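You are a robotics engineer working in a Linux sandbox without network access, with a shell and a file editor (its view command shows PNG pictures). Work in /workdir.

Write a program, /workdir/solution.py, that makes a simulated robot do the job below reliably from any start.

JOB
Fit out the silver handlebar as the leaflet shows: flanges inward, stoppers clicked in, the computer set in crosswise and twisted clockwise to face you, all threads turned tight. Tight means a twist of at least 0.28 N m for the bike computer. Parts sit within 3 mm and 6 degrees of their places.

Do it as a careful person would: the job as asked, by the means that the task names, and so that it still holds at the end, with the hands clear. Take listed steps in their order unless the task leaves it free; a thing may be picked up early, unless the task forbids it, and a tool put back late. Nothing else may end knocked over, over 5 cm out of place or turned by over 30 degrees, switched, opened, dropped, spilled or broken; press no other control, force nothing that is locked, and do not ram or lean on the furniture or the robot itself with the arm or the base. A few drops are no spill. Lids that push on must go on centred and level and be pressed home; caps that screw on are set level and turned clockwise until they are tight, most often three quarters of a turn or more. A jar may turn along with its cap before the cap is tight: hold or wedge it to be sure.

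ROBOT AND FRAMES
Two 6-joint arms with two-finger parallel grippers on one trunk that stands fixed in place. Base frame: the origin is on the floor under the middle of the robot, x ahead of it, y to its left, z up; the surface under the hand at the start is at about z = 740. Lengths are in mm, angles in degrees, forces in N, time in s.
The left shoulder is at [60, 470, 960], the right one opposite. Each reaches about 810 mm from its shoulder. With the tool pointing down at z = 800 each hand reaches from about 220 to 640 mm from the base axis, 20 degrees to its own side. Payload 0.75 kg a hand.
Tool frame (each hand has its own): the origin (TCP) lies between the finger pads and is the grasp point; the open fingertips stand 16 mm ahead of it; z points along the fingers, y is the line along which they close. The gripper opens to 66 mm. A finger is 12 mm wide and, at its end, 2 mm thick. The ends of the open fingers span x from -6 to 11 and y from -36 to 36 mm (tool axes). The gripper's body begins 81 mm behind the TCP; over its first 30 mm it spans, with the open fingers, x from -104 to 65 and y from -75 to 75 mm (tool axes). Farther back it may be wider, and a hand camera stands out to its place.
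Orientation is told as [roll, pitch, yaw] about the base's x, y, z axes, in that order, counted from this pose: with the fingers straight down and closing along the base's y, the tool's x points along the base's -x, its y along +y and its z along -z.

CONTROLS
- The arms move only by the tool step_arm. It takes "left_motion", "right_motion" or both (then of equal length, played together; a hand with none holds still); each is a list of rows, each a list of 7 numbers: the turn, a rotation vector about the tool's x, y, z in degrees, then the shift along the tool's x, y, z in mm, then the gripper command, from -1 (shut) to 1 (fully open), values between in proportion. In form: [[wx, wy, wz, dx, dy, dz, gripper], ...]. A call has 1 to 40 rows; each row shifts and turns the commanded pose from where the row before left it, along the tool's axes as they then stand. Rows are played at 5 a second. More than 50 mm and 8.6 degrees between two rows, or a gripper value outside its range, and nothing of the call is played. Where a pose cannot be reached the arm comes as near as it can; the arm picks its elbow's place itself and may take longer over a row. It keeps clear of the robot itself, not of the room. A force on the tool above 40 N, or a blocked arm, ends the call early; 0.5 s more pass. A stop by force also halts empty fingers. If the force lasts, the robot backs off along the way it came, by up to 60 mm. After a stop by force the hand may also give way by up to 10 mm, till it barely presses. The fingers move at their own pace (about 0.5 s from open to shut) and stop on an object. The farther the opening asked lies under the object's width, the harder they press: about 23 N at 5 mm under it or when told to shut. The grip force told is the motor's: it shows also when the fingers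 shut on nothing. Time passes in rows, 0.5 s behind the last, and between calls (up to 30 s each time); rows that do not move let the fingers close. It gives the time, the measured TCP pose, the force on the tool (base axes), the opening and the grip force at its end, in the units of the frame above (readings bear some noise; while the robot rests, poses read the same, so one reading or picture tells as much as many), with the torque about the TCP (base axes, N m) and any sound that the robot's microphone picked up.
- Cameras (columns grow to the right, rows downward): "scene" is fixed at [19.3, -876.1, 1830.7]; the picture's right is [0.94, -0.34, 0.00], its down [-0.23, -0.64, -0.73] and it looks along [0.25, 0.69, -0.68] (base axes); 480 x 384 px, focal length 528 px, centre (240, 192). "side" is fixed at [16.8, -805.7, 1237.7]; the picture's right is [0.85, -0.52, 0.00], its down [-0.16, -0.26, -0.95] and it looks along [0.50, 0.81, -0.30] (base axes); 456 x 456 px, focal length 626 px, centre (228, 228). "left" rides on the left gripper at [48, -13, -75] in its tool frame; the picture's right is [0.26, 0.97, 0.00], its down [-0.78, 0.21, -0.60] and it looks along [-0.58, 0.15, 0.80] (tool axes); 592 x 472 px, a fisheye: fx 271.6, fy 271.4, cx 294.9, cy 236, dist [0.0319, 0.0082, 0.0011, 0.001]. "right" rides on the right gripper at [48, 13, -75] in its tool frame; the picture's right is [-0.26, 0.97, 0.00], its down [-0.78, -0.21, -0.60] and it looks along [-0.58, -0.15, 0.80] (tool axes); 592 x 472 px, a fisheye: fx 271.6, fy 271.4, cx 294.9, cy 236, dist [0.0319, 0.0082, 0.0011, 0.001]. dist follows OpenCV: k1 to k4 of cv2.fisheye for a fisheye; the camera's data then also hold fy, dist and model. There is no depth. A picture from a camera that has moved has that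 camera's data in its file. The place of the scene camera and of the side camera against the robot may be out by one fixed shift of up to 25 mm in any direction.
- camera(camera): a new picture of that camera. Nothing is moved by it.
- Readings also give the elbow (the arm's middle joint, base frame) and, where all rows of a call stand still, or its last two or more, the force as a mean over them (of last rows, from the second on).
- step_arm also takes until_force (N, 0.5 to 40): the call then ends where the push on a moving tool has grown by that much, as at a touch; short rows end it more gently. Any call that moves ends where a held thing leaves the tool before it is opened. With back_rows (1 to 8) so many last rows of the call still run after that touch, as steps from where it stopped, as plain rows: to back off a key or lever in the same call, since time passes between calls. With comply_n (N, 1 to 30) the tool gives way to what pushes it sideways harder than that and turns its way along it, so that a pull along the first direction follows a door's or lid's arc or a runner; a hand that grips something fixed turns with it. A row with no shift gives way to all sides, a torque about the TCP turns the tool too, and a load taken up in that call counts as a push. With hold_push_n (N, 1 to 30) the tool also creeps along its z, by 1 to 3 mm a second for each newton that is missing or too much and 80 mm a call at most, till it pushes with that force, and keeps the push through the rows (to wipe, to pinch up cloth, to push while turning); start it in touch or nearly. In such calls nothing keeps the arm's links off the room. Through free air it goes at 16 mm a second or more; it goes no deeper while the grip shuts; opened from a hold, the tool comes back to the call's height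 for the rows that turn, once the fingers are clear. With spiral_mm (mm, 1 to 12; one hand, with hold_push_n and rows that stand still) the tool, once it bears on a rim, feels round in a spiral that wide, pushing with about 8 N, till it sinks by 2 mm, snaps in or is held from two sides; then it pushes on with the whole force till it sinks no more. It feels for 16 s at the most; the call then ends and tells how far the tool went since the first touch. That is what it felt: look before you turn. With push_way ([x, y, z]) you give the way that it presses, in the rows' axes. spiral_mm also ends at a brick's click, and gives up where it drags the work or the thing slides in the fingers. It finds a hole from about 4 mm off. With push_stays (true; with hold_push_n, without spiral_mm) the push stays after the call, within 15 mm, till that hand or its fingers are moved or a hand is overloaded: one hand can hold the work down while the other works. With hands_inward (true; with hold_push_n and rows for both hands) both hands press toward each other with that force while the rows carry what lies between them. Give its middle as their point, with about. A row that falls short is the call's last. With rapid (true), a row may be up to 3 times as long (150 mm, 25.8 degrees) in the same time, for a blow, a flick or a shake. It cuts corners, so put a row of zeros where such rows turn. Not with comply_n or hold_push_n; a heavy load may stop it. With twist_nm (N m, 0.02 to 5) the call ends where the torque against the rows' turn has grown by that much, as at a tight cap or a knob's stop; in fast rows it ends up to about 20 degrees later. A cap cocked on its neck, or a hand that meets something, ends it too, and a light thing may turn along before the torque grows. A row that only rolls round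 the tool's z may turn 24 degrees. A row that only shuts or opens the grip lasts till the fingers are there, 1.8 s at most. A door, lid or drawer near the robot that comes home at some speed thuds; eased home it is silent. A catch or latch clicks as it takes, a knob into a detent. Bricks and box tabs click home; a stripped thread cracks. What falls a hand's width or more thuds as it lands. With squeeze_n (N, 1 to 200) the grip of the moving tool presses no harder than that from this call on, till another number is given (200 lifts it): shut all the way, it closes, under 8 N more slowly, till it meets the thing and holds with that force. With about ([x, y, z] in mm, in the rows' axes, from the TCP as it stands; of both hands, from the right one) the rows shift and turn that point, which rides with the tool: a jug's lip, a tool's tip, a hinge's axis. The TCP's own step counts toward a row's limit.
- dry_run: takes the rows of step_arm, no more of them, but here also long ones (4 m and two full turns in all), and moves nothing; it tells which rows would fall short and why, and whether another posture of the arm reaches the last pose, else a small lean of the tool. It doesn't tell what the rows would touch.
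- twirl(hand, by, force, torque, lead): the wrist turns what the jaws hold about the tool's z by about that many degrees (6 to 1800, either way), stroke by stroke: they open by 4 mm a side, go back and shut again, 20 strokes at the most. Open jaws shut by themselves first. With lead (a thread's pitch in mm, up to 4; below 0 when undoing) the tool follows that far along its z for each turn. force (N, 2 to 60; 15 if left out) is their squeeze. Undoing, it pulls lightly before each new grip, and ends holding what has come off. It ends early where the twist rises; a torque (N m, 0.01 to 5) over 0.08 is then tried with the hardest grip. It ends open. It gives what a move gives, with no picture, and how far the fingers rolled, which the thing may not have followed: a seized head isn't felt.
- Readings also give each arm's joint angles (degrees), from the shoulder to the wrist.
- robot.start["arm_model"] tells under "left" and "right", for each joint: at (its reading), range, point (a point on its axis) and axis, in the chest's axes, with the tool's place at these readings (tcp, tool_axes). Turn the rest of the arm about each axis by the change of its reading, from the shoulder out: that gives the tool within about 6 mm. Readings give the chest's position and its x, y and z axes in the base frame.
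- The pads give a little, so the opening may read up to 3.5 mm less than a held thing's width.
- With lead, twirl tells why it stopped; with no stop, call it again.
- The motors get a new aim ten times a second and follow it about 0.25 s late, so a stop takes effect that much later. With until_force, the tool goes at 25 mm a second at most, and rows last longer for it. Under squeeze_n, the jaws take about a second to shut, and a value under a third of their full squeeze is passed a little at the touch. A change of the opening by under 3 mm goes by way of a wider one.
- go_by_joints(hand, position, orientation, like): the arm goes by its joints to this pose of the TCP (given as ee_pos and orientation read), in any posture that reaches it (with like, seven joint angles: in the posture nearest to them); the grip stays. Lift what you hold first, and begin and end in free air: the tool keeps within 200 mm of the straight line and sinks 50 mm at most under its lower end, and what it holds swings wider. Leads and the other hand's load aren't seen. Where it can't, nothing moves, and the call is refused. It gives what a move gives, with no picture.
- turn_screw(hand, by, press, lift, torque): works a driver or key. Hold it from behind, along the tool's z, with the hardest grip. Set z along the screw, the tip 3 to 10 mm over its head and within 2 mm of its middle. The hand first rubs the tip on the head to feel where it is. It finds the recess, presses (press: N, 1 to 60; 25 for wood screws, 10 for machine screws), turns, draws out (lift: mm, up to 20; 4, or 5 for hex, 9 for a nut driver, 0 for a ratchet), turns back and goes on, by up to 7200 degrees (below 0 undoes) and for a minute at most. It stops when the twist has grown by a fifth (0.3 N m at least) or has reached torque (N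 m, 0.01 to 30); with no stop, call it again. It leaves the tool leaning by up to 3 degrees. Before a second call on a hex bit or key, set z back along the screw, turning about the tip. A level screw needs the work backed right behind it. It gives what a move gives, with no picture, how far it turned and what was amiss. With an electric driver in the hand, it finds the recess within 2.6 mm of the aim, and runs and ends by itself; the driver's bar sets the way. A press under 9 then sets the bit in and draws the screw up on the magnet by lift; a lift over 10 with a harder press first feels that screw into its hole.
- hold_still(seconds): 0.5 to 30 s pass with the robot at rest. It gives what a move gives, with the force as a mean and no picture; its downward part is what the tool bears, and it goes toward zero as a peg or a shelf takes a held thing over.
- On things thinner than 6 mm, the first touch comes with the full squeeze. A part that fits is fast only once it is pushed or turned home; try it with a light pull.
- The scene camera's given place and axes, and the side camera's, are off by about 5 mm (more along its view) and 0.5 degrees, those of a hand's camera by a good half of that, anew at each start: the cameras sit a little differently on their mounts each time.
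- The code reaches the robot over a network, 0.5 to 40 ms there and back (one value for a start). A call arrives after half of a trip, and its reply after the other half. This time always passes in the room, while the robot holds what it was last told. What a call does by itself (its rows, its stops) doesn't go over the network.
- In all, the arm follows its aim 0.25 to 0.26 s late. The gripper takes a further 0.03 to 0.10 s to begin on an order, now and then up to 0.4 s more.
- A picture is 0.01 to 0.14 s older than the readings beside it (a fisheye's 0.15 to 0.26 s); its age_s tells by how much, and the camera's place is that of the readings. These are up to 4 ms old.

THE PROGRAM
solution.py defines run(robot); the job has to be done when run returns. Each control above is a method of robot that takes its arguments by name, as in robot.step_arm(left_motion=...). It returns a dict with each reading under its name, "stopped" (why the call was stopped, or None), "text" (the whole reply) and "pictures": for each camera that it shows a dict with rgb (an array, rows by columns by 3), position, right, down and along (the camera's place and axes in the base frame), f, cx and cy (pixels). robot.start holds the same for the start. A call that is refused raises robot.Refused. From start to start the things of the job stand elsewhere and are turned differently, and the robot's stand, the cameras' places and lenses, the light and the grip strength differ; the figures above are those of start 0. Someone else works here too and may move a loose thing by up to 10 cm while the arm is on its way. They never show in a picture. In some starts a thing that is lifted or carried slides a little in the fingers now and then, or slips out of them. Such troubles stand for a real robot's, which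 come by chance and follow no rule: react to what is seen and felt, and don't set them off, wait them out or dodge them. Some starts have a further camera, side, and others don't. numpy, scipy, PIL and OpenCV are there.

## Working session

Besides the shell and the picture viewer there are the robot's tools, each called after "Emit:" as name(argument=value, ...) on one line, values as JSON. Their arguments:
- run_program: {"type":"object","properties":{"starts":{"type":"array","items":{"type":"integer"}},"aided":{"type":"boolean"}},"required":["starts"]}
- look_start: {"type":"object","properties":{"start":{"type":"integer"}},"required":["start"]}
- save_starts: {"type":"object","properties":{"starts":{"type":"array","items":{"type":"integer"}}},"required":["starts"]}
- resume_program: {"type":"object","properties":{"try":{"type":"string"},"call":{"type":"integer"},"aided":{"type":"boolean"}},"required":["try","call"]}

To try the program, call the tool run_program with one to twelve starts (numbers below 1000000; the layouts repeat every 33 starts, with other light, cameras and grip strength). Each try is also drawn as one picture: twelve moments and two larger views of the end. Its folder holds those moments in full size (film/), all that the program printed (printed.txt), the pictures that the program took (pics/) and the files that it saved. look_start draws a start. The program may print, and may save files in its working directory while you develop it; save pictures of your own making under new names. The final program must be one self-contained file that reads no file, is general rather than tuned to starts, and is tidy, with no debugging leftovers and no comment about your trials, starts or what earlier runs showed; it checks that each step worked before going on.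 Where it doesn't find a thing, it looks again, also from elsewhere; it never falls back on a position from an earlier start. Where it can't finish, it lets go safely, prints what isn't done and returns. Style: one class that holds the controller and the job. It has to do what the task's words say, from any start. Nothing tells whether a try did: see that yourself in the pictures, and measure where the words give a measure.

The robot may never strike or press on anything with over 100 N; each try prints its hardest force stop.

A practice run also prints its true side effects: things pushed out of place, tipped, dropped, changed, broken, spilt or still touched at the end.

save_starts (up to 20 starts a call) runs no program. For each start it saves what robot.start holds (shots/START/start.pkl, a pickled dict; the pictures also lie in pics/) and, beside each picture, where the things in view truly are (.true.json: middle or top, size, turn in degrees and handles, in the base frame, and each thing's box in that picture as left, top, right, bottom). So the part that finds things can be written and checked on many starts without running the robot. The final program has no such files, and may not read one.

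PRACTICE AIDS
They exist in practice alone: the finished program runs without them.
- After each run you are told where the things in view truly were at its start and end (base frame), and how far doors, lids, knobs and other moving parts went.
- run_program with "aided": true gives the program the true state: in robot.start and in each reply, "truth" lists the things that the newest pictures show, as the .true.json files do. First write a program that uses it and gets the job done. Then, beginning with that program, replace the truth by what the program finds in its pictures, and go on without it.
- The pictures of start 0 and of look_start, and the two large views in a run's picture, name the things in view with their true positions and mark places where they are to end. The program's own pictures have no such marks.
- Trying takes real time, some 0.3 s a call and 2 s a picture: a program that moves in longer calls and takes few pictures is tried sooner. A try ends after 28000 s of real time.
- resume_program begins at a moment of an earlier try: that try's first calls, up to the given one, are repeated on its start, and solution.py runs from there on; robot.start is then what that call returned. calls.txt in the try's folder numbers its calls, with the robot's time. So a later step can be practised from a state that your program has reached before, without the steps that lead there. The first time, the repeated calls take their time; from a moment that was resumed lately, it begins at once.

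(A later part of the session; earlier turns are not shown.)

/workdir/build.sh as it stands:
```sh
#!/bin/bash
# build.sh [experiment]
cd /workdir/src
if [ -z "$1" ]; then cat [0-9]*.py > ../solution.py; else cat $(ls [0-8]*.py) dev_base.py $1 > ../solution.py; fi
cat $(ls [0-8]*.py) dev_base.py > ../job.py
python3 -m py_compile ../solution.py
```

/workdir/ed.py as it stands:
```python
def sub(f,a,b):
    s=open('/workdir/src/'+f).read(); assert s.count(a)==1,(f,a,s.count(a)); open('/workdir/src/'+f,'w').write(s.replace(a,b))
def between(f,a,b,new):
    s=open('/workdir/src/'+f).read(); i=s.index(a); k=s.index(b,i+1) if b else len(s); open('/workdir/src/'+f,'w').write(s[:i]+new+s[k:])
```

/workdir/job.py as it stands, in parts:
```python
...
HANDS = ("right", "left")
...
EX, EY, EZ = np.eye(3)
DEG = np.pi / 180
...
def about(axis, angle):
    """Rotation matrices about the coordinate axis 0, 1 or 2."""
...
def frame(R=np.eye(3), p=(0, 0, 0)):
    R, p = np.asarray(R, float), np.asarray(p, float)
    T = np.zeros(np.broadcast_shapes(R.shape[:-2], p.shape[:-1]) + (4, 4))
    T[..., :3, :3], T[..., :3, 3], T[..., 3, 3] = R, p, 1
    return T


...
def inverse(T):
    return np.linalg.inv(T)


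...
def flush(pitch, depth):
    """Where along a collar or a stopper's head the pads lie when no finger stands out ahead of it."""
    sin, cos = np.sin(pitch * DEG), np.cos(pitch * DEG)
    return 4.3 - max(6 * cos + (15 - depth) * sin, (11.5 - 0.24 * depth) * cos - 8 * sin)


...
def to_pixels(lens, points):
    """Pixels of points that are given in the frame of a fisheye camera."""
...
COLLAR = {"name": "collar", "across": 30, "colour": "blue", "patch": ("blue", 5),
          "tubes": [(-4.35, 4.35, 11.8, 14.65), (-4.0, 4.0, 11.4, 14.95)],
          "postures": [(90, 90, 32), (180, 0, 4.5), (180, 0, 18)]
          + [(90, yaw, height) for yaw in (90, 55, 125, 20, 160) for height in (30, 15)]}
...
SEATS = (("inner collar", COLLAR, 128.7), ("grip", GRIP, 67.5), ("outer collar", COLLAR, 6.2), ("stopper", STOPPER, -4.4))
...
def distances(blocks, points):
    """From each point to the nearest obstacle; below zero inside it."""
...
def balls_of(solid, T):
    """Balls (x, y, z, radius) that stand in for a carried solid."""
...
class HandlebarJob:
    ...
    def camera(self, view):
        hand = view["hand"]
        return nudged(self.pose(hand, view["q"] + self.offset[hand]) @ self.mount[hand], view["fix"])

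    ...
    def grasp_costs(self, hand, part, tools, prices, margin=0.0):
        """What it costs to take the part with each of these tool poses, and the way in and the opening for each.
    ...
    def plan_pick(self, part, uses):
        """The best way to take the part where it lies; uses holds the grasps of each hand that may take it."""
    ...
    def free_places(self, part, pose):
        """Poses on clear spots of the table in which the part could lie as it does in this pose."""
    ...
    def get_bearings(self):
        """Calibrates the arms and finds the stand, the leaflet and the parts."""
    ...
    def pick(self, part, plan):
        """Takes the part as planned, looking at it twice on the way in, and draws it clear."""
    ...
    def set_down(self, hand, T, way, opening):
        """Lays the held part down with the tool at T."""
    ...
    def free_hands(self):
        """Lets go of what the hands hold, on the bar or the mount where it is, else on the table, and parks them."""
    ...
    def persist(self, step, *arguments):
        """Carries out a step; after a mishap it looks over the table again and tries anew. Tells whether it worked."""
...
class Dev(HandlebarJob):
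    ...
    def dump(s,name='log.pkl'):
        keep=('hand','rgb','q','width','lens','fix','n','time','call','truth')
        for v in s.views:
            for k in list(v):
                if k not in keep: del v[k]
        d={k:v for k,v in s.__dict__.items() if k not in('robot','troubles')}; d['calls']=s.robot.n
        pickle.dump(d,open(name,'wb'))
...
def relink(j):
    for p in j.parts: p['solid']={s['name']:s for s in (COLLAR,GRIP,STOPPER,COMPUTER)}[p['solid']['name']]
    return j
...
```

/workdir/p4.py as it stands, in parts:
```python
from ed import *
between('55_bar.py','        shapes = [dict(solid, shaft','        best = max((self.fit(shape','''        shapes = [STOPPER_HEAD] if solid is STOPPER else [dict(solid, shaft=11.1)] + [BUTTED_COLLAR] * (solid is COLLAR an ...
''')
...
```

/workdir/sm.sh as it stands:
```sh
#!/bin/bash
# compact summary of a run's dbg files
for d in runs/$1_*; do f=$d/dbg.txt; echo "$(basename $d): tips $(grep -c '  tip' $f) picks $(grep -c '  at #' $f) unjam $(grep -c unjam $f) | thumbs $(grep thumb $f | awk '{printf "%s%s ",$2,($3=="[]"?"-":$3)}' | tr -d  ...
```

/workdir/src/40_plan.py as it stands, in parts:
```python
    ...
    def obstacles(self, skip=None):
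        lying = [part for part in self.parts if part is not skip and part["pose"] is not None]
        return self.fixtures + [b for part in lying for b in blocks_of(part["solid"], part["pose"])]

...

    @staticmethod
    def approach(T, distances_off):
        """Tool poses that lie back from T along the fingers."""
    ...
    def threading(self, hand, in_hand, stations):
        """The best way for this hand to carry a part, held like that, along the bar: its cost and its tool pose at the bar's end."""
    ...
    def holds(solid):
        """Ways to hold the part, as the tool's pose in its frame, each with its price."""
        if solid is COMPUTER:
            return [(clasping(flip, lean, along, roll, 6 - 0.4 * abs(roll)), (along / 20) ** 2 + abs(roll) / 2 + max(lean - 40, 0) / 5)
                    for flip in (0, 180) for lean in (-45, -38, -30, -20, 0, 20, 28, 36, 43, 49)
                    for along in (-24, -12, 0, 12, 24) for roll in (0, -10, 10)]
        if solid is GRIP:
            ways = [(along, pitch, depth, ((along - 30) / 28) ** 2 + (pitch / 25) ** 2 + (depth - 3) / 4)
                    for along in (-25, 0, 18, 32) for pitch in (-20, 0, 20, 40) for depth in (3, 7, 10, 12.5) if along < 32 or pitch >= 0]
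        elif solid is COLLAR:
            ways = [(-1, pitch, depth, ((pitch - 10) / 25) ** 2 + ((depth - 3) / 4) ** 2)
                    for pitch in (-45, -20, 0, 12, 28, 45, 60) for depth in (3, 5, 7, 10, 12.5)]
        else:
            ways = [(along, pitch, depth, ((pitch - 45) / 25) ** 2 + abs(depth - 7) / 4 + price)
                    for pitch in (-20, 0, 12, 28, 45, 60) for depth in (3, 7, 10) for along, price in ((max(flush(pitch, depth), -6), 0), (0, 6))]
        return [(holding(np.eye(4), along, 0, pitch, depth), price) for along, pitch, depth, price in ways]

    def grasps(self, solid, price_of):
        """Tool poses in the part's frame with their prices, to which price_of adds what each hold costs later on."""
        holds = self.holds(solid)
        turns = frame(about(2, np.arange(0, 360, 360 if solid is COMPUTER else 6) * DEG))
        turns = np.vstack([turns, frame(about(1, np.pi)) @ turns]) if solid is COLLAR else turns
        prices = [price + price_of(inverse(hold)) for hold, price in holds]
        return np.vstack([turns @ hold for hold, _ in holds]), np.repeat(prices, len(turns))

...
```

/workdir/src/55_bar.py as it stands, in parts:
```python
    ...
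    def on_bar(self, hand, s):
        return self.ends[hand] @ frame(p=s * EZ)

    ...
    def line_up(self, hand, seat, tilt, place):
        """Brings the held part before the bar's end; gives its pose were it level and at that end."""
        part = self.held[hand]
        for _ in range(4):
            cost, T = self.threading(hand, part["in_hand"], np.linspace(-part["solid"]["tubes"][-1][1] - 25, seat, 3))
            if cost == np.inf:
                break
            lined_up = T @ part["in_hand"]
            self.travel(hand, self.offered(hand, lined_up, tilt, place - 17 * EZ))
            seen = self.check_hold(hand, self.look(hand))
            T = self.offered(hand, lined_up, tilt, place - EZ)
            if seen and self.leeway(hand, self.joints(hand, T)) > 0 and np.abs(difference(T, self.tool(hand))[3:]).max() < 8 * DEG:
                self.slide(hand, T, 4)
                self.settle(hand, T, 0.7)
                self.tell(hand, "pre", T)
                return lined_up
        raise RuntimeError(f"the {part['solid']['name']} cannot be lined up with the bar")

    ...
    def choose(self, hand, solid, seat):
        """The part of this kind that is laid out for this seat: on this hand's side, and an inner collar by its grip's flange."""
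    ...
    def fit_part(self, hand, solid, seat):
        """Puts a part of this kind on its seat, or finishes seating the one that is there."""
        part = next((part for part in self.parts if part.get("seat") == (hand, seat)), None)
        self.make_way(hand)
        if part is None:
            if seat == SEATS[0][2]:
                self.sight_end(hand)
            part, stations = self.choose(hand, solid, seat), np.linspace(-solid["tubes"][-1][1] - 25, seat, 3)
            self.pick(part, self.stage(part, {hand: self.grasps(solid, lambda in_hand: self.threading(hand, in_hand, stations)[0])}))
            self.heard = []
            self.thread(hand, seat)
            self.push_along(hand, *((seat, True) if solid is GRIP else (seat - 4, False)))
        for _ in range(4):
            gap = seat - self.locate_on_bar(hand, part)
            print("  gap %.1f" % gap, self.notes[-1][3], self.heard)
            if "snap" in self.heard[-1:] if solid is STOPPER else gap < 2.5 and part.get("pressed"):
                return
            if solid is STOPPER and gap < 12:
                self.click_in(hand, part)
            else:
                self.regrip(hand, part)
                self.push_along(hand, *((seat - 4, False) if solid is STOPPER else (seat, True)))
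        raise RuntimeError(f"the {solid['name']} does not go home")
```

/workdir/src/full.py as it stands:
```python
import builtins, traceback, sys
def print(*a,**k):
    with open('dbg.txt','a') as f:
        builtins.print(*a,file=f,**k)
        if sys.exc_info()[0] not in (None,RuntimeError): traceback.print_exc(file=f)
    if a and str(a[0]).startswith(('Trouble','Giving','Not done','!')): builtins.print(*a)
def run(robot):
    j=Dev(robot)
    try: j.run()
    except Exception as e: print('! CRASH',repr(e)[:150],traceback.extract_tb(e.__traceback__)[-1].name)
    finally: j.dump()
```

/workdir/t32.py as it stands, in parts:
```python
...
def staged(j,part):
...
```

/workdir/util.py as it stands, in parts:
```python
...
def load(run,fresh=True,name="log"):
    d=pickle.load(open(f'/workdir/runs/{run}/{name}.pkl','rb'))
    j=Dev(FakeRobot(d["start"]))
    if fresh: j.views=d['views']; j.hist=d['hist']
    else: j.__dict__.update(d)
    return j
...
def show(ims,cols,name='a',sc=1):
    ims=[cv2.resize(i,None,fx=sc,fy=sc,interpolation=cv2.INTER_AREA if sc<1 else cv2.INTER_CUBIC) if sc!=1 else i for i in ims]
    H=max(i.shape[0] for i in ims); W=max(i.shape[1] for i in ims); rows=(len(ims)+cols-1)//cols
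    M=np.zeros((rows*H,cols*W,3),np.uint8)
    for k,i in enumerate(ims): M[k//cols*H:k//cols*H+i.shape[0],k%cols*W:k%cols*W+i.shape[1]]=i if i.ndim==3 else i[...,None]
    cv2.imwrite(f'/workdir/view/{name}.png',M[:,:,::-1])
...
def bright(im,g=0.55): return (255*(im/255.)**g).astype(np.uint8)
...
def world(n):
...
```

Emit:
run_program(starts=[50,69,80,84,70,88])

```text
start 50: the program ran to its end; ended at 786 s after 535 calls; force stops 0; side effects: none; picture: runs/046_start50/film.png
truly, at the start (base frame, mm): lock collar middle [365.0, 382.0, 772.0], turned 169.0 degrees; lock collar middle [333.0, 197.0, 772.0], turned -10.0 degrees; flanged grip middle [349.0, 289.0, 772.0], turned -14.0 degrees; lock collar middle [428.0, -164.0, 772.0], turned 153.0 degrees; lock collar middle [346.0, -333.0, 772.0], turned -26.0 degrees; flanged grip middle [387.0, -249.0, 772.0], turned -30.0 degrees; bar end stopper middle [253.0, 73.0, 753.0], turned 95.0 degrees; bar end stopper middle [448.0, -88.0, 753.0], turned 100.0 degrees; bike computer middle [295.0, -24.0, 750.0], turned -8.0 degrees; left grip rest middle [342.0, 252.0, 756.0], turned -100.0 degrees; handlebar leaflet middle [624.0, 38.0, 873.0], turned -82.0 degrees; right grip rest middle [371.0, -282.0, 756.0], turned -116.0 degrees
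truly, at the end (base frame, mm): lock collar middle [464.0, 339.0, 865.0], turned 14.0 degrees; flanged grip middle [471.0, 277.0, 865.0], turned 3.0 degrees; lock collar middle [477.0, -246.0, 865.0], turned 174.0 degrees; lock collar middle [465.0, -368.0, 865.0], turned -6.0 degrees; flanged grip middle [471.0, -307.0, 865.0], turned 174.0 degrees; bar end stopper middle [464.0, -369.0, 865.0], turned -6.0 degrees; bike computer middle [568.0, -15.0, 887.0], turned -90.0 degrees; finned pad middle [400.0, -561.0, 771.0], turned -90.0 degrees; finned pad middle [400.0, -613.0, 771.0], turned -90.0 degrees; pad board middle [400.0, -585.0, 752.0], turned -90.0 degrees; cassette lockring middle [298.0, 672.0, 765.0], turned -90.0 degrees; right grip rest middle [370.0, -282.0, 756.0], turned -117.0 degrees; eleven tooth sprocket middle [298.0, 757.0, 766.0], turned -90.0 degrees; left grip rest middle [342.0, 252.0, 756.0], turned -99.0 degrees; spacer board middle [370.0, 800.0, 754.0], turned -90.0 degrees; twelve tooth sprocket middle [298.0, 842.0, 765.0], turned -90.0 degrees
Trouble: the collar slipped out of the left hand.

start 69: the program ran to its end; ended at 634 s after 446 calls; force stops 0; side effects: none; picture: runs/046_start69/film.png
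truly, at the start (base frame, mm): lock collar middle [425.0, 474.0, 772.0], turned 178.0 degrees; lock collar middle [422.0, 286.0, 772.0], turned -1.0 degrees; flanged grip middle [423.0, 380.0, 772.0], turned -5.0 degrees; lock collar middle [361.0, -21.0, 772.0], turned -172.0 degrees; lock collar middle [399.0, -205.0, 772.0], turned -168.0 degrees; flanged grip middle [380.0, -113.0, 772.0], turned -168.0 degrees; bar end stopper middle [318.0, 387.0, 753.0], turned -63.0 degrees; bar end stopper middle [362.0, -248.0, 752.0], turned -51.0 degrees; bike computer middle [325.0, 115.0, 750.0], turned -138.0 degrees; right grip rest middle [387.0, -149.0, 756.0], turned -78.0 degrees; left grip rest middle [423.0, 343.0, 756.0], turned -91.0 degrees; handlebar leaflet middle [671.0, 112.0, 873.0], turned -76.0 degrees
truly, at the end (base frame, mm): lock collar middle [527.0, 316.0, 865.0], turned 6.0 degrees; lock collar middle [514.0, 438.0, 865.0], turned -174.0 degrees; flanged grip middle [521.0, 377.0, 865.0], turned 6.0 degrees; lock collar middle [527.0, -146.0, 865.0], turned -6.0 degrees; lock collar middle [514.0, -268.0, 865.0], turned -6.0 degrees; flanged grip middle [521.0, -207.0, 865.0], turned -6.0 degrees; bar end stopper middle [514.0, 439.0, 865.0], turned 6.0 degrees; bar end stopper middle [514.0, -269.0, 865.0], turned -6.0 degrees; bike computer middle [618.0, 85.0, 887.0], turned -90.0 degrees; finned pad middle [450.0, -513.0, 771.0], turned -90.0 degrees; finned pad middle [450.0, -461.0, 771.0], turned -90.0 degrees; pad board middle [450.0, -485.0, 752.0], turned -90.0 degrees; left grip rest middle [422.0, 343.0, 756.0], turned -91.0 degrees; pin board middle [450.0, -755.0, 754.0], turned -90.0 degrees

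start 80: the program ran to its end; ended at 749 s after 524 calls; force stops 0; side effects: none; picture: runs/046_start80/film.png
truly, at the start (base frame, mm): lock collar middle [478.0, 454.0, 772.0], turned 177.0 degrees; lock collar middle [471.0, 266.0, 772.0], turned -2.0 degrees; flanged grip middle [475.0, 359.0, 772.0], turned -7.0 degrees; lock collar middle [311.0, -17.0, 772.0], turned -164.0 degrees; lock collar middle [368.0, -196.0, 772.0], turned 18.0 degrees; flanged grip middle [340.0, -107.0, 772.0], turned 13.0 degrees; bar end stopper middle [335.0, 211.0, 753.0], turned 103.0 degrees; bar end stopper middle [347.0, -294.0, 753.0], turned -82.0 degrees; bike computer middle [487.0, -149.0, 750.0], turned 19.0 degrees; right grip rest middle [351.0, -142.0, 756.0], turned -72.0 degrees
truly, at the end (base frame, mm): lock collar middle [527.0, 266.0, 865.0], turned 6.0 degrees; lock collar middle [514.0, 388.0, 865.0], turned 6.0 degrees; flanged grip middle [521.0, 327.0, 865.0], turned 6.0 degrees; lock collar middle [527.0, -196.0, 865.0], turned -6.0 degrees; lock collar middle [514.0, -318.0, 865.0], turned -6.0 degrees; flanged grip middle [521.0, -257.0, 865.0], turned -6.0 degrees; bar end stopper middle [514.0, 389.0, 865.0], turned 6.0 degrees; bar end stopper middle [514.0, -319.0, 865.0], turned -6.0 degrees; bike computer middle [618.0, 35.0, 887.0], turned -89.0 degrees; finned pad middle [450.0, -511.0, 771.0], turned -90.0 degrees; finned pad middle [450.0, -563.0, 771.0], turned -90.0 degrees; pad board middle [450.0, -535.0, 752.0], turned -90.0 degrees; cassette lockring middle [348.0, 722.0, 765.0], turned -90.0 degrees; left grip rest middle [474.0, 322.0, 756.0], turned -92.0 degrees

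start 84: the program ran to its end; ended at 679 s after 500 calls; force stops 0; side effects: none; picture: runs/046_start84/film.png
truly, at the start (base frame, mm): lock collar middle [386.0, 298.0, 772.0], turned -179.0 degrees; lock collar middle [393.0, 110.0, 772.0], turned 2.0 degrees; flanged grip middle [389.0, 204.0, 772.0], turned -2.0 degrees; lock collar middle [450.0, -158.0, 772.0], turned 179.0 degrees; lock collar middle [450.0, -346.0, 772.0], turned 0.0 degrees; flanged grip middle [450.0, -253.0, 772.0], turned -4.0 degrees; bar end stopper middle [525.0, 287.0, 753.0], turned 56.0 degrees; bar end stopper middle [513.0, -377.0, 753.0], turned -136.0 degrees; bike computer middle [370.0, -257.0, 750.0], turned 160.0 degrees; left grip rest middle [391.0, 167.0, 756.0], turned -88.0 degrees; right grip rest middle [450.0, -290.0, 756.0], turned -90.0 degrees
truly, at the end (base frame, mm): lock collar middle [577.0, 166.0, 865.0], turned 6.0 degrees; lock collar middle [564.0, 288.0, 865.0], turned 6.0 degrees; flanged grip middle [571.0, 227.0, 865.0], turned 6.0 degrees; lock collar middle [577.0, -296.0, 865.0], turned -6.0 degrees; lock collar middle [564.0, -418.0, 865.0], turned 174.0 degrees; flanged grip middle [571.0, -357.0, 865.0], turned -6.0 degrees; bar end stopper middle [564.0, 289.0, 865.0], turned -174.0 degrees; bar end stopper middle [564.0, -419.0, 865.0], turned 174.0 degrees; bike computer middle [668.0, -65.0, 887.0], turned -90.0 degrees; cassette lockring middle [398.0, 622.0, 765.0], turned -90.0 degrees; finned pad middle [500.0, -611.0, 771.0], turned -90.0 degrees; eleven tooth sprocket middle [398.0, 707.0, 766.0], turned -90.0 degrees; finned pad middle [500.0, -663.0, 771.0], turned -90.0 degrees; pad board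 middle [500.0, -635.0, 752.0], turned -90.0 degrees; right grip rest middle [450.0, -290.0, 756.0], turned -90.0 degrees; sprocket spacer middle [480.0, 714.0, 767.0], turned -90.0 degrees
Trouble: the grip slipped out of the left hand.

start 70: the program ran to its end; ended at 700 s after 477 calls; force stops 0; side effects: none; picture: runs/046_start70/film.png
truly, at the start (base frame, mm): lock collar middle [418.0, 395.0, 772.0], turned 171.0 degrees; lock collar middle [394.0, 208.0, 772.0], turned -8.0 degrees; flanged grip middle [406.0, 301.0, 772.0], turned -12.0 degrees; lock collar middle [400.0, -58.0, 772.0], turned 179.0 degrees; lock collar middle [400.0, -246.0, 772.0], turned 0.0 degrees; flanged grip middle [400.0, -153.0, 772.0], turned -4.0 degrees; bar end stopper middle [299.0, -188.0, 753.0], turned -150.0 degrees; bar end stopper middle [338.0, -93.0, 753.0], turned 48.0 degrees; bike computer middle [476.0, -179.0, 750.0], turned -172.0 degrees; left grip rest middle [401.0, 264.0, 756.0], turned -97.0 degrees; right grip rest middle [400.0, -190.0, 756.0], turned -90.0 degrees
truly, at the end (base frame, mm): lock collar middle [527.0, 266.0, 865.0], turned 6.0 degrees; lock collar middle [514.0, 388.0, 865.0], turned -174.0 degrees; flanged grip middle [521.0, 327.0, 865.0], turned -1.0 degrees; lock collar middle [527.0, -196.0, 865.0], turned -6.0 degrees; lock collar middle [514.0, -318.0, 865.0], turned -6.0 degrees; flanged grip middle [521.0, -257.0, 865.0], turned -6.0 degrees; bar end stopper middle [514.0, -319.0, 865.0], turned -6.0 degrees; bar end stopper middle [514.0, 389.0, 865.0], turned -174.0 degrees; bike computer middle [618.0, 35.0, 887.0], turned -90.0 degrees; finned pad middle [450.0, -511.0, 771.0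], turned -90.0 degrees; finned pad middle [450.0, -563.0, 771.0], turned -90.0 degrees; pad board middle [450.0, -535.0, 752.0], turned -90.0 degrees; cassette lockring middle [348.0, 722.0, 765.0], turned -90.0 degrees; left grip rest middle [401.0, 265.0, 756.0], turned -97.0 degrees; eleven tooth sprocket middle [348.0, 807.0, 766.0], turned -90.0 degrees; right grip rest middle [401.0, -190.0, 756.0], turned -90.0 degrees

start 88: the program ran to its end; ended at 665 s after 474 calls; force stops 0; side effects: none; picture: runs/046_start88/film.png
truly, at the start (base frame, mm): lock collar middle [441.0, 285.0, 772.0], turned -154.0 degrees; lock collar middle [526.0, 117.0, 772.0], turned 27.0 degrees; flanged grip middle [484.0, 201.0, 772.0], turned 22.0 degrees; lock collar middle [437.0, -203.0, 772.0], turned -174.0 degrees; lock collar middle [461.0, -389.0, 772.0], turned 7.0 degrees; flanged grip middle [449.0, -296.0, 772.0], turned 3.0 degrees; bar end stopper middle [348.0, 110.0, 753.0], turned -38.0 degrees; bar end stopper middle [403.0, -531.0, 753.0], turned -138.0 degrees; bike computer middle [432.0, -57.0, 750.0], turned -41.0 degrees; right grip rest middle [454.0, -333.0, 756.0], turned -83.0 degrees; left grip rest middle [501.0, 168.0, 756.0], turned -63.0 degrees
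truly, at the end (base frame, mm): lock collar middle [577.0, 116.0, 865.0], turned 6.0 degrees; lock collar middle [564.0, 238.0, 865.0], turned 6.0 degrees; flanged grip middle [571.0, 177.0, 865.0], turned 6.0 degrees; lock collar middle [577.0, -346.0, 865.0], turned -6.0 degrees; lock collar middle [564.0, -468.0, 865.0], turned -10.0 degrees; flanged grip middle [571.0, -407.0, 865.0], turned -6.0 degrees; bar end stopper middle [564.0, 239.0, 865.0], turned -174.0 degrees; bar end stopper middle [564.0, -469.0, 865.0], turned 174.0 degrees; bike computer middle [668.0, -115.0, 887.0], turned -91.0 degrees; cassette lockring middle [398.0, 572.0, 765.0], turned -90.0 degrees; sprocket spacer middle [480.0, 592.0, 767.0], turned -90.0 degrees; right grip rest middle [453.0, -333.0, 756.0], turned -83.0 degrees; finned pad middle [500.0, -661.0, 771.0], turned -90.0 degrees; sprocket spacer middle [550.0, 556.0, 767.0], turned -90.0 degrees; sprocket spacer middle [550.0, 628.0, 767.0], turned -90.0 degrees; spacer board middle [470.0, 700.0, 754.0], turned -90.0 degrees
Trouble: the computer is not where it was.
```

```bash
cd /workdir; ./sm.sh 046; for s in 50 84; do grep -B8 -A8 "Trouble" runs/046_start$s/dbg.txt | cut -c1-170; echo; done; grep "MARK" runs/046_start50/dbg.txt
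```

```text
046_start50: tips 9 picks 10 unjam 1 | thumbs 9snap 9snap  | gaps 3.6 2.3 1.3 2.2 1.5 5.6 0.2 5.0 1.7 0.2 1.9 1.9 7.0 0.4  | over 2 reads 90.1 66.1 0.1 
046_start69: tips 8 picks 9 unjam 2 | thumbs 9snap 9snap  | gaps 4.3 1.0 -0.8 1.2 1.3 5.3 0.0 5.0 1.0 1.1 3.1 1.8 4.3 0.5  | over 3 reads 89.7 21.8 -0.1 
046_start70: tips 8 picks 10 unjam 4 | thumbs 9snap 9snap  | gaps 6.0 1.1 -0.1 2.7 1.5 5.2 0.1 2.2 0.9 -0.2 3.1 1.5 5.8 0.3  | over 2 reads 90.1 9.6 0.1 
046_start80: tips 8 picks 10 unjam 2 | thumbs 9snap 9snap  | gaps 3.7 1.2 -0.4 1.6 1.1 6.6 0.3 3.9 1.0 1.1 2.1 1.6 5.6 0.3  | over 8 reads 90.6 8.1 0.8 
046_start84: tips 8 picks 10 unjam 5 | thumbs 9snap 9snap  | gaps 5.2 0.9 -0.4 1.3 1.7 5.3 0.2 5.1 1.4 -0.1 3.2 1.5 6.2 0.3  | over 2 reads 90.5 55.7 26.1 0.3 
046_start88: tips 8 picks 9 unjam 2 | thumbs 9snap 9snap  | gaps 5.9 1.3 0.1 2.9 1.6 6.5 0.4 3.4 0.8 -0.1 1.4 1.6 5.2 0.0  | over 2 reads 89.4 46.0 -0.7 
  near [] #206 [ 0.12 -2.74 -1.06 -0.01  0.05 -0.45] F [2.5, -1.8, -1.8] w 0.0
  thumb 9 ['snap'] #207 [-0.42  0.07 -0.52  0.24  0.32 -0.37] F [2.8, -9.5, -1.2] w 0.0
  gap 0.2 0.8153846 ['snap']
Fitted the right stopper.
MARK step4 call 211 t 311.3
  refit collar 0.98 0.98
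  refit collar 0.93 0.97
  at #228 [ 0.3  -0.11 -0.42  0.22  0.12 -0.11] F [0.5, -1.7, 1.5] w 46.0
Trouble: the collar slipped out of the left hand.
  refit collar 0.96 0.96
  refit collar 0.88 0.80
  at #295 [ 1.43  2.34  1.34 -0.17 -0.12  0.52] F [1.8, 4.0, 8.4] w 45.8
  hold collar 1.00 [-1.69  0.3   0.45] 1
  pre #309 [ 0.58  0.53 -0.34  0.22 -0.04 -0.12] F [2.4, 0.2, -1.4] w 29.2
   tip [-0.11 -0.07  9.  ] [ 0.07 -0.53] 0.96 []
  stroke -89.7 #313 [ 0.23  0.92 -0.31  0.01  0.17  0.16] F [-5.6, 1.0, 3.0] w 29.2
  stroke -60.6 #314 [-0.19 -0.1  -0.26 -0.01  0.36  0.03] F [-4.9, 1.0, 1.7] w 29.2

  stroke 0.0 #237 [-0.37  2.21 -0.08  0.03 -0.12  0.12] F [-6.5, 4.0, 0.9] w 28.5
  press -0.3 #238 [ 0.17 -1.89  0.48 -0.07 -0.12 -0.08] F [-0.9, 5.5, -5.9] w 28.3
  gap 1.4 0.888853 []
Fitted the left inner collar.
MARK step5 call 243 t 341.1
  refit grip 0.93 0.93
  refit grip 0.94 0.96
  at #250 [ 0.07  0.13 -0.18  0.2  -0.04  0.05] F [0.5, 0.0, 0.4] w 46.7
Trouble: the grip slipped out of the left hand.
  refit grip 0.91 0.91
  refit grip 0.93 0.94
  at #304 [-0.04  0.7  -0.06  0.05  0.19  0.27] F [-2.4, 2.7, 1.5] w 46.2
  hold grip 0.93 [-0.07 -0.01 -0.52] 0
  pre #317 [-0.01  0.45 -0.19  0.08 -0.21  0.26] F [3.0, -0.1, -0.1] w 29.7
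   tip [-0.52  1.73 10.31] [-1.13  1.98] 0.87 []
  stroke -98.0 #321 [-0.13  5.79 -0.02  0.2   0.47  0.1 ] F [-8.6, 4.7, 1.9] w 29.9
  stroke -87.8 #322 [-1.34 15.05 -0.81  0.98  1.33  1.07] F [-15.3, 10.2, 5.0] w 29.9

MARK step1 call 99 t 156.3
MARK step2 call 138 t 206.7
MARK step3 call 176 t 258.2
MARK step4 call 211 t 311.3
MARK step5 call 334 t 478.1
MARK step6 call 370 t 532.8
MARK step7 call 405 t 583.9
MARK step8 call 449 t 649.5
MARK step9 call 534 t 781.6
```

```bash
cd /workdir && cat > t43.py <<'E'
from util import *
j=relink(load(sys.argv[1],fresh=False)); ims=[]
for v in j.views:
    if int(sys.argv[2])<=v['call']<=int(sys.argv[3]):
        L=inverse(j.camera(v))@j.ends[v['hand']]; c=to_pixels(v['lens'],L[:3,3]).astype(int)
        if 60<c[0]<530 and 50<c[1]<420: ims.append(cv2.resize(bright(v['rgb'],.7)[c[1]-50:c[1]+50,c[0]-60:c[0]+60],None,fx=3.5,fy=3.5,interpolation=cv2.INTER_CUBIC))
show(ims,min(4,len(ims)))
E
python3 t43.py 046_start50 395 450
```

```text
(no output)
```

View /workdir/view/a.png

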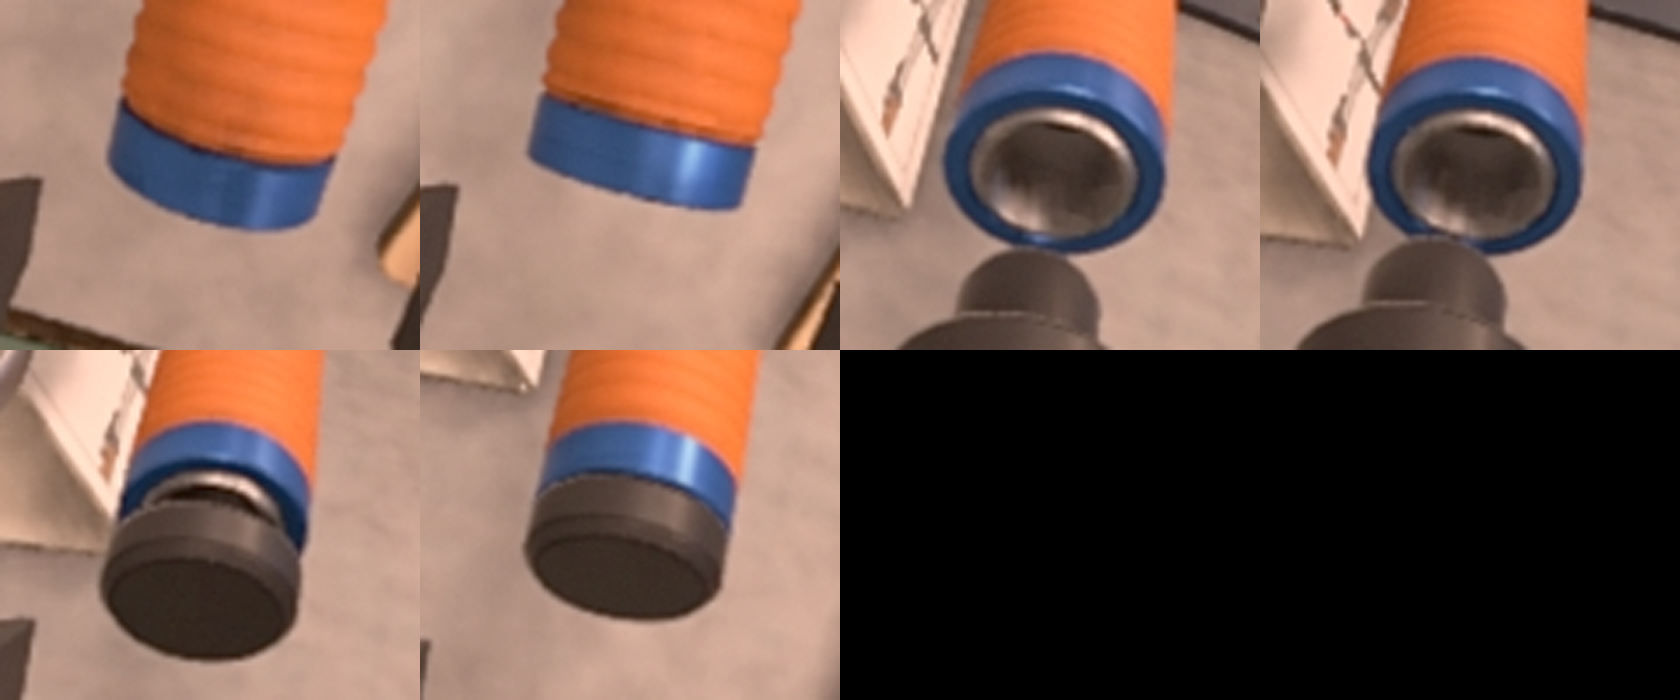

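```bash
cd /workdir && cat > t44.py <<'E'
from util import *
for run in sys.argv[1:]:
    j=load(run,fresh=False); H=j.hist
    for k,(r,aim,q) in enumerate(H):
        for h in HANDS:
            if k>3 and r[h+'_width']<15 and 25<H[k-1][0][h+'_width']<32 and H[k-1][0][h+'_finger_force']>5:
                sys.stdout.write('%s %s\n'%(run,h))
                for rr,_,_ in H[k-3:k+2]: sys.stdout.write('    t %.1f %s w %.1f %s | %s\n'%(rr['time_s'],rr[h+'_ee_pos'],rr[h+'_width'],(rr['stopped'] or '')[:70],[l[:100] for l in rr['text'].split('\n') if 'heard' in l]))
E
python3 t44.py 044_start50 045_start50 046_start50 046_start84
```

```text
044_start50 right
    t 163.9 [379.3, -233.8, 769.5] w 45.8  | []
    t 165.2 [380.1, -233.1, 770.5] w 29.9  | []
    t 166.2 [381.3, -232.2, 777.7] w 29.9  | []
    t 168.1 [368.3, -260.8, 814.6] w 0.0 stopped in row 6 (right hand): the held thing left the tool; the comma | []
    t 169.4 [368.8, -260.8, 813.8] w 44.6  | []
045_start50 left
    t 396.5 [355.3, 314.6, 781.6] w 46.4  | []
    t 397.8 [354.8, 314.4, 781.0] w 30.1  | []
    t 398.7 [354.5, 314.6, 786.9] w 30.1  | []
    t 400.4 [355.9, 315.1, 842.5] w 0.0  | []
    t 401.8 [356.8, 315.1, 843.9] w 43.8  | []
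046_start50 left
    t 336.7 [365.4, 385.8, 776.4] w 28.5  | []
    t 337.6 [365.5, 385.3, 784.1] w 28.5  | []
    t 339.3 [365.6, 387.7, 837.1] w 28.6  | []
    t 342.3 [461.1, 369.5, 876.2] w 0.3  | []
    t 343.6 [461.4, 369.0, 876.0] w 44.2  | []
046_start84 left
    t 353.0 [387.3, 230.6, 780.4] w 46.7  | []
    t 354.3 [387.6, 230.3, 780.2] w 30.5  | []
    t 355.2 [388.0, 229.9, 786.7] w 30.5  | []
    t 356.9 [388.2, 228.9, 843.7] w 0.2  | []
    t 358.2 [388.5, 228.7, 844.4] w 44.4  | []
```

```bash
cd /workdir && cat > /tmp/e.py <<'E'
from ed import *
sub('40_plan.py','''    @staticmethod
    def holds(solid):''','''    def mounting(self, hand, solid, in_hand, seat):
        """Like threading, for the whole way to the seat, and the station reached; a collar may stop short, to be taken anew."""
        ways = []
        for goal, price in ((seat, 0), (20, 15)) if solid is COLLAR and seat > 20 else ((seat, 0),):
            cost, T = self.threading(hand, in_hand, np.linspace(-solid["tubes"][-1][1] - 25, goal, 3))
            ways.append((cost + price, T, goal))
        return min(ways, key=lambda way: way[0])

    @staticmethod
    def holds(solid):''')
sub('40_plan.py','for pitch in (-45, -20, 0, 12, 28, 45, 60) for depth in (3, 5, 7, 10, 12.5)]','for pitch in (-45, -20, 0, 12, 28, 45, 60, 70) for depth in (3, 5, 7, 10, 12.5)]')
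sub('55_bar.py','cost, T = self.threading(hand, part["in_hand"], np.linspace(-part["solid"]["tubes"][-1][1] - 25, seat, 3))','cost, T, part["reach"] = self.mounting(hand, part["solid"], part["in_hand"], seat)')
sub('55_bar.py','''            part, stations = self.choose(hand, solid, seat), np.linspace(-solid["tubes"][-1][1] - 25, seat, 3)
''','''            part = self.choose(hand, solid, seat)
''')
sub('55_bar.py','self.threading(hand, in_hand, stations)[0])}))','self.mounting(hand, solid, in_hand, seat)[0])}))')
sub('55_bar.py','else (seat - 4, False)))\n        for','else (min(part["reach"], seat - 4), False)))\n        for')
E
PYTHONPATH=. python3 /tmp/e.py; ./build.sh full.py; cat > t45.py <<'E'
from t32 import *
rng=np.random.default_rng(3)
for n in map(int,sys.argv[1:]):
    j=world(n); j.offset={h:np.zeros(6) for h in HANDS}; out=[]; t=time.time()
    for hand in HANDS:
        for name,solid,seat in SEATS:
            part=j.choose(hand,solid,seat)
            if solid is COLLAR:
                T=part['pose']; k=0; j.uses={hand:j.grasps(solid,lambda ih:j.mounting(hand,solid,ih,seat)[0])}
                for _ in range(200):
                    a=rng.uniform(0,7); P=frame(about(1,np.pi),T[:3,3]+rng.uniform(40,100)*np.array([np.cos(a),np.sin(a),0])); P[2,3]=744.4; b=balls_of(solid,P)
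                    if (distances(j.obstacles(part)[1:],b[:,:3])>b[:,3]+3).all():
                        part['pose']=P; r=staged(j,part); k+=1; out.append('%s%s %s %s'%(hand[0],name[0],(P[:2,3]-j.stand[:2,3]).round() if 'FAIL' in r else '',r))
                        if k==2: break
            part['seat']=hand,seat; part['pose']=j.on_bar(hand,seat)
    sys.stdout.write('%d %.0fs %s\n'%(n,time.time()-t,' | '.join(out))); sys.stdout.flush()
E
python3 t45.py 0 1 2 4 12 13
```

```text
0 2s ri [-101. -148.] FAIL | ri  r r0 c32 | ro  r r0 c16 | ro  r r0 c19 | li  l r0 c19 | li  l r0 c22 | lo  l r0 c18 | lo  l r0 c17
1 2s ri  r r0 c21 | ri  r r0 c29 | ro  r r0 c16 | ro  r r0 c15 | li  l r0 c20 | li  l r0 c21 | lo [-106.  194.] FAIL | lo  l r0 c15
2 3s ri  r r0 c48 | ri  r r0 c41 | ro  r r0 c25 | ro  r r0 c16 | li  l r0 c19 | li  l r0 c19 | lo  l r0 c16 | lo  l r0 c16
4 2s ri  r r0 c51 | ri  r r0 c19 | ro  r r0 c15 | ro  r r0 c30 | li  l r0 c18 | li  l r0 c19 | lo  l r0 c16 | lo  l r0 c19
12 2s ri  r r0 c19 | ri  r r0 c19 | ro  r r0 c16 | ro  r r0 c16 | li  l r0 c19 | li  l r0 c19 | lo  l r0 c16 | lo  l r0 c29
13 2s ri  r r0 c33 | ri  r r0 c32 | ro  r r0 c19 | ro  r r0 c16 | li  l r0 c19 | li  l r0 c32 | lo  l r0 c15 | lo  l r0 c16
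```

```bash
cd /workdir && cat > src/e16.py <<'E'
import builtins, traceback, sys
def print(*a,**k):
    with open('dbg.txt','a') as f:
        builtins.print(*a,file=f,**k)
        if sys.exc_info()[0] not in (None,RuntimeError): traceback.print_exc(file=f)
    if a and str(a[0]).startswith(('Trouble','Giving','Not done','!')): builtins.print(*a)
def run(robot):
    j=Dev(robot)
    try:
        j.get_bearings()
        for part in [p for p in j.parts if p['solid'] is COLLAR]:
            hand='left' if part['pose'][1,3]>j.stand[1,3] else 'right'
            g,pr=j.grasps(COLLAR,lambda ih:0 if abs(ih[2,2])>.8 else 30)
            try:
                j.pick(part,j.plan_pick(part,{hand:(g,pr)}))
                pose=frame(about(1,np.pi)); P=j.free_places(part,pose); P=P[np.argsort(np.linalg.norm(P[:,:3,3]-part['origin'][:3,3],axis=1))[:12]]
                P=np.vstack([P@frame(about(2,a*DEG))@frame(about(1,f)) for a in range(0,360,45) for f in (0,np.pi)]); P=frame(p=3*EZ)@P
                tools=P@inverse(part['in_hand']); c,ex=j.grasp_costs(hand,part,tools,np.zeros(len(tools))); k=c.argmin()
                print('lay',c[k],P[k][:3,3])
                j.set_down(hand,tools[k],ex[k,:3],ex[k,3])
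            except RuntimeError as e: print('! lay',e); j.free_hands()
        j.upset=True
        for hand in HANDS:
            for name,solid,seat in SEATS[:3]: print('!',hand,name,j.persist(j.fit_part,hand,solid,seat))
        j.free_hands()
    except Exception as e: print('! CRASH',repr(e)[:150],traceback.extract_tb(e.__traceback__)[-1].name)
    finally: j.dump()
E
./build.sh e16.py
```

```text
(no output)
```

Emit:
run_program(starts=[7,8], aided=true)

```text
start 7: the program ran to its end; ended at 806 s after 613 calls; force stops 1, the hardest at 42 N; side effects: hb outer right on the floor; picture: runs/047_start7/film.png
truly, at the start (base frame, mm): lock collar middle [451.0, 377.0, 772.0], turned 167.0 degrees; lock collar middle [412.0, 193.0, 772.0], turned -12.0 degrees; flanged grip middle [432.0, 284.0, 772.0], turned -16.0 degrees; lock collar middle [428.0, -105.0, 772.0], turned 174.0 degrees; lock collar middle [414.0, -292.0, 772.0], turned -4.0 degrees; flanged grip middle [421.0, -199.0, 772.0], turned -9.0 degrees; bar end stopper middle [312.0, 390.0, 753.0], turned 116.0 degrees; bar end stopper middle [368.0, -7.0, 753.0], turned -70.0 degrees; bike computer middle [317.0, -180.0, 750.0], turned 180.0 degrees; right grip rest middle [418.0, -236.0, 756.0], turned -94.0 degrees; left grip rest middle [424.0, 248.0, 756.0], turned -102.0 degrees
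truly, at the end (base frame, mm): lock collar middle [527.0, 266.0, 865.0], turned 6.0 degrees; lock collar middle [514.0, -318.0, 865.0], turned 174.0 degrees; flanged grip middle [521.0, 327.0, 865.0], turned 6.0 degrees; lock collar middle [527.0, -196.0, 865.0], turned -6.0 degrees; lock collar middle [24.0, -505.0, 4.0], turned 88.0 degrees; flanged grip middle [521.0, -257.0, 865.0], turned 175.0 degrees; bar end stopper middle [312.0, 390.0, 753.0], turned 116.0 degrees; bar end stopper middle [368.0, -7.0, 753.0], turned -70.0 degrees; bike computer middle [317.0, -180.0, 750.0], turned 180.0 degrees; finned pad middle [450.0, -511.0, 771.0], turned -90.0 degrees; finned pad middle [450.0, -563.0, 771.0], turned -90.0 degrees; pad board middle [450.0, -535.0, 752.0], turned -90.0 degrees; cassette lockring middle [348.0, 722.0, 765.0], turned -90.0 degrees; sprocket spacer middle [500.0, 706.0, 767.0], turned -90.0 degrees; left grip rest middle [465.0, 233.0, 756.0], turned -114.0 degrees; eleven tooth sprocket middle [348.0, 807.0, 766.0], turned -90.0 degrees
! lay the right hand finds no free way
! lay the left hand was stopped on its way
! right inner collar True
! right grip True
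! right outer collar True
Trouble: the collar is not where it was.
! left inner collar True
! left grip True
Trouble: no collar was found.
Trouble: no collar was found.
Trouble: no collar was found.
Trouble: no collar was found.
Trouble: no collar was found.
! left outer collar False

start 8: the program ran to its end; ended at 603 s after 454 calls; force stops 0; side effects: none; picture: runs/047_start8/film.png
truly, at the start (base frame, mm): lock collar middle [389.0, 329.0, 772.0], turned 177.0 degrees; lock collar middle [384.0, 141.0, 772.0], turned -2.0 degrees; flanged grip middle [387.0, 234.0, 772.0], turned -6.0 degrees; lock collar middle [477.0, -201.0, 772.0], turned 175.0 degrees; lock collar middle [464.0, -389.0, 772.0], turned -4.0 degrees; flanged grip middle [470.0, -295.0, 772.0], turned -9.0 degrees; bar end stopper middle [485.0, 142.0, 753.0], turned -92.0 degrees; bar end stopper middle [338.0, -459.0, 753.0], turned 123.0 degrees; bike computer middle [322.0, -109.0, 750.0], turned 164.0 degrees; left grip rest middle [386.0, 197.0, 756.0], turned -92.0 degrees; right grip rest middle [468.0, -332.0, 756.0], turned -94.0 degrees; handlebar leaflet middle [680.0, -86.0, 873.0], turned -74.0 degrees
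truly, at the end (base frame, mm): lock collar middle [527.0, 166.0, 865.0], turned 6.0 degrees; lock collar middle [514.0, 288.0, 865.0], turned 6.0 degrees; flanged grip middle [521.0, 227.0, 865.0], turned 6.0 degrees; lock collar middle [527.0, -296.0, 865.0], turned 174.0 degrees; lock collar middle [514.0, -418.0, 865.0], turned -6.0 degrees; flanged grip middle [521.0, -357.0, 865.0], turned 174.0 degrees; bar end stopper middle [485.0, 142.0, 753.0], turned -92.0 degrees; bar end stopper middle [338.0, -459.0, 753.0], turned 123.0 degrees; bike computer middle [322.0, -109.0, 750.0], turned 164.0 degrees; cassette lockring middle [348.0, 622.0, 765.0], turned -90.0 degrees; finned pad middle [450.0, -611.0, 771.0], turned -90.0 degrees; sprocket spacer middle [430.0, 642.0, 767.0], turned -90.0 degrees; finned pad middle [450.0, -663.0, 771.0], turned -90.0 degrees; eleven tooth sprocket middle [348.0, 707.0, 766.0], turned -90.0 degrees; sprocket spacer middle [500.0, 606.0, 767.0], turned -90.0 degrees; pad board middle [450.0, -635.0, 752.0], turned -90.0 degrees
! lay the right hand finds no free way
! lay the left hand finds no free way
! lay the right hand finds no free way
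! lay the left hand finds no free way
! right inner collar True
Trouble: the grip slipped out of the right hand.
! right grip True
! right outer collar True
! left inner collar True
! left grip True
! left outer collar True
```

```bash
cd /workdir; grep -v "stroke" runs/047_start7/dbg.txt | cut -c1-200 | head -70;  grep -v "stroke" runs/047_start8/dbg.txt | cut -c1-200 | head -30
```

```text
  refit collar 0.98 0.98
  refit collar 0.92 0.94
  at #49 [-0.31  0.61  0.11  0.08 -0.06  0.11] F [4.7, 4.0, -3.0] w 46.2
lay inf [ 490.56 -103.39  747.35]
! lay the right hand finds no free way
  refit collar 0.89 0.93
  refit collar 0.89 0.88
  at #65 [-0.45 -0.57  0.49  0.11 -0.16  0.37] F [-2.9, -0.8, 1.8] w 46.1
lay inf [ 340.56 -278.39  747.35]
  refit collar 0.98 0.99
  refit collar 0.94 0.90
  at #82 [-0.68  0.28 -0.22  0.05  0.1  -0.42] F [-3.1, 1.7, 1.2] w 46.1
lay inf [490.56 421.61 747.35]
  refit collar 1.00 1.00
  refit collar 0.94 1.00
  at #100 [ 0.4  -0.67  0.44 -0.05 -0.02 -0.13] F [2.5, -3.3, -2.1] w 45.8
lay inf [460.56 176.61 747.35]
  STOPPED 105 stopped in row 20 (left hand): the force on the tool passed its limit at 42 N (the readings are from after the stop); the commanded pose is now the me
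! lay the left hand was stopped on its way
  refit collar 0.98 0.98
  refit collar 0.95 0.95
  at #171 [ 1.03  0.89  0.81  0.32 -0.21 -0.03] F [-3.6, -3.6, 1.2] w 46.3
  hold collar 1.00 [ 0.77  0.09 -1.15] 1
  pre #184 [ 0.15 -0.62  0.47 -0.1  -0.01 -0.19] F [0.8, -0.3, -0.5] w 29.2
   tip [ 0.04  0.62 11.76] [0.41 0.98] 0.97 []
  gap 4.8 0.9378549 []
  press -0.3 #203 [-0.2   1.93  0.89  0.02 -0.2   0.18] F [0.0, -6.3, -6.8] w 27.7
  gap 1.4 0.8555601 []
! right inner collar True
  refit grip 0.94 0.94
  refit grip 0.93 0.93
  at #215 [ 0.29 -0.05 -0.09  0.05  0.01 -0.14] F [0.0, 0.5, 1.0] w 45.9
  hold grip 0.80 [ 0.04 -0.08  0.56] 1
  pre #225 [-0.27 -0.49  0.14 -0.15  0.08 -0.03] F [0.0, -0.5, -1.9] w 29.9
   tip [-0.08  2.1   8.57] [0.02 2.5 ] 0.67 []
  press -0.7 #236 [-0.01  2.99  0.96  0.27 -0.23  0.2 ] F [0.7, -6.0, -5.6] w 29.9
  gap 0.0 0.8902439 []
! right grip True
  refit collar 0.99 0.99
  refit collar 0.99 0.99
  at #251 [-0.08  0.42  0.54  0.16  0.24 -0.13] F [-2.3, 2.3, 1.5] w 45.9
  refit collar 0.96 0.97
  refit collar 0.98 1.00
  at #270 [ 0.16  0.79  1.88 -0.08 -0.05  0.04] F [-1.3, -5.3, 4.3] w 45.5
  hold collar 1.00 [-0.5   0.12  0.06] 0
  pre #281 [ 0.15 -0.36 -0.21  0.03 -0.02 -0.14] F [2.1, -1.1, -1.9] w 29.0
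   tip [-0.18  0.45  8.16] [0.05 1.15] 0.99 []
  gap 2.5 1.0 []
  press -1.7 #295 [ 0.    0.79  0.63 -0.17  0.02  0.06] F [-3.2, -8.6, -5.4] w 28.9
  gap 2.1 0.9430305 []
! right outer collar True
  refit collar 0.00 0.00
Trouble: the collar is not where it was.
  refit collar 0.99 0.99
  refit collar 1.00 1.00
  at #372 [-0.61  0.58  0.05  0.2  -0.13 -0.33] F [-3.7, 1.8, 3.2] w 45.5
  hold collar 0.99 [-0.99  0.19  1.6 ] 2
  pre #385 [ 0.28  0.51  0.73  0.07 -0.24  0.17] F [4.1, 0.6, -1.1] w 29.1
   tip [-0.03  0.17 10.44] [0.15 0.54] 0.96 []
  gap 5.5 0.95289177 []
  press 0.5 #405 [ 0.11 -2.55  0.68  0.15 -0.28 -0.27] F [-2.0, 6.8, -5.4] w 29.4
  gap 1.4 0.8914227 []
! left inner collar True
  refit grip 0.98 0.98
  refit grip 0.94 0.96
  at #421 [-0.84  0.4  -0.47  0.11  0.09 -0.02] F [-0.1, -0.6, -2.3] w 45.8
  hold grip 0.97 [-0.2   0.19  1.08] 2
  pre #432 [-0.51 -0.28  0.2  -0.19  0.07 -0.09] F [-5.0, -0.7, -0.6] w 29.2
   tip [0.39 2.81 9.58] [-0.11  2.28] 0.97 []
  press -0.0 #443 [-0.   -0.97  0.51 -0.01  0.1  -0.04] F [-2.2, 6.2, -5.2] w 29.2
  refit collar 1.00 0.99
  refit collar 0.95 0.94
  at #51 [ 0.02  0.36 -0.15  0.06  0.02 -0.12] F [-0.4, -0.6, 0.5] w 46.0
lay inf [ 415.35 -202.7   747.35]
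! lay the right hand finds no free way
  refit collar 1.00 0.99
  refit collar 0.93 0.93
  at #68 [0.02 0.97 0.14 0.05 0.12 0.11] F [-3.5, 3.8, 0.5] w 46.4
lay inf [325.35 147.3  747.35]
! lay the left hand finds no free way
  refit collar 0.99 0.99
  refit collar 0.96 0.97
  at #87 [ 0.46 -0.47  0.23  0.03 -0.1  -0.16] F [1.5, -0.2, -0.2] w 46.3
lay inf [ 535.35 -377.7   747.35]
! lay the right hand finds no free way
  refit collar 1.00 1.00
  refit collar 0.98 0.97
  at #105 [-0.15 -0.35  0.76 -0.21  0.03 -0.13] F [-1.3, 1.0, -1.0] w 45.5
lay inf [325.35 322.3  747.35]
! lay the left hand finds no free way
  refit collar 0.94 0.94
  refit collar 0.97 0.95
  at #172 [-0.03  0.91  0.05  0.17  0.01  0.27] F [4.3, 3.4, -1.4] w 45.9
  hold collar 1.00 [1.33 0.55 0.2 ] 0
  pre #179 [ 0.08 -0.45  0.17 -0.13  0.07  0.23] F [-4.2, -0.9, -0.2] w 29.4
   tip [ 0.09  0.22 13.09] [ 0.54 -0.13] 0.98 []
  gap 4.4 0.927955 []
  press -0.6 #196 [ 0.21  0.5   0.05 -0.09  0.2   0.04] F [-1.5, -7.1, -5.0] w 28.3
  gap 1.1 0.8743432 []
! right inner collar True
```

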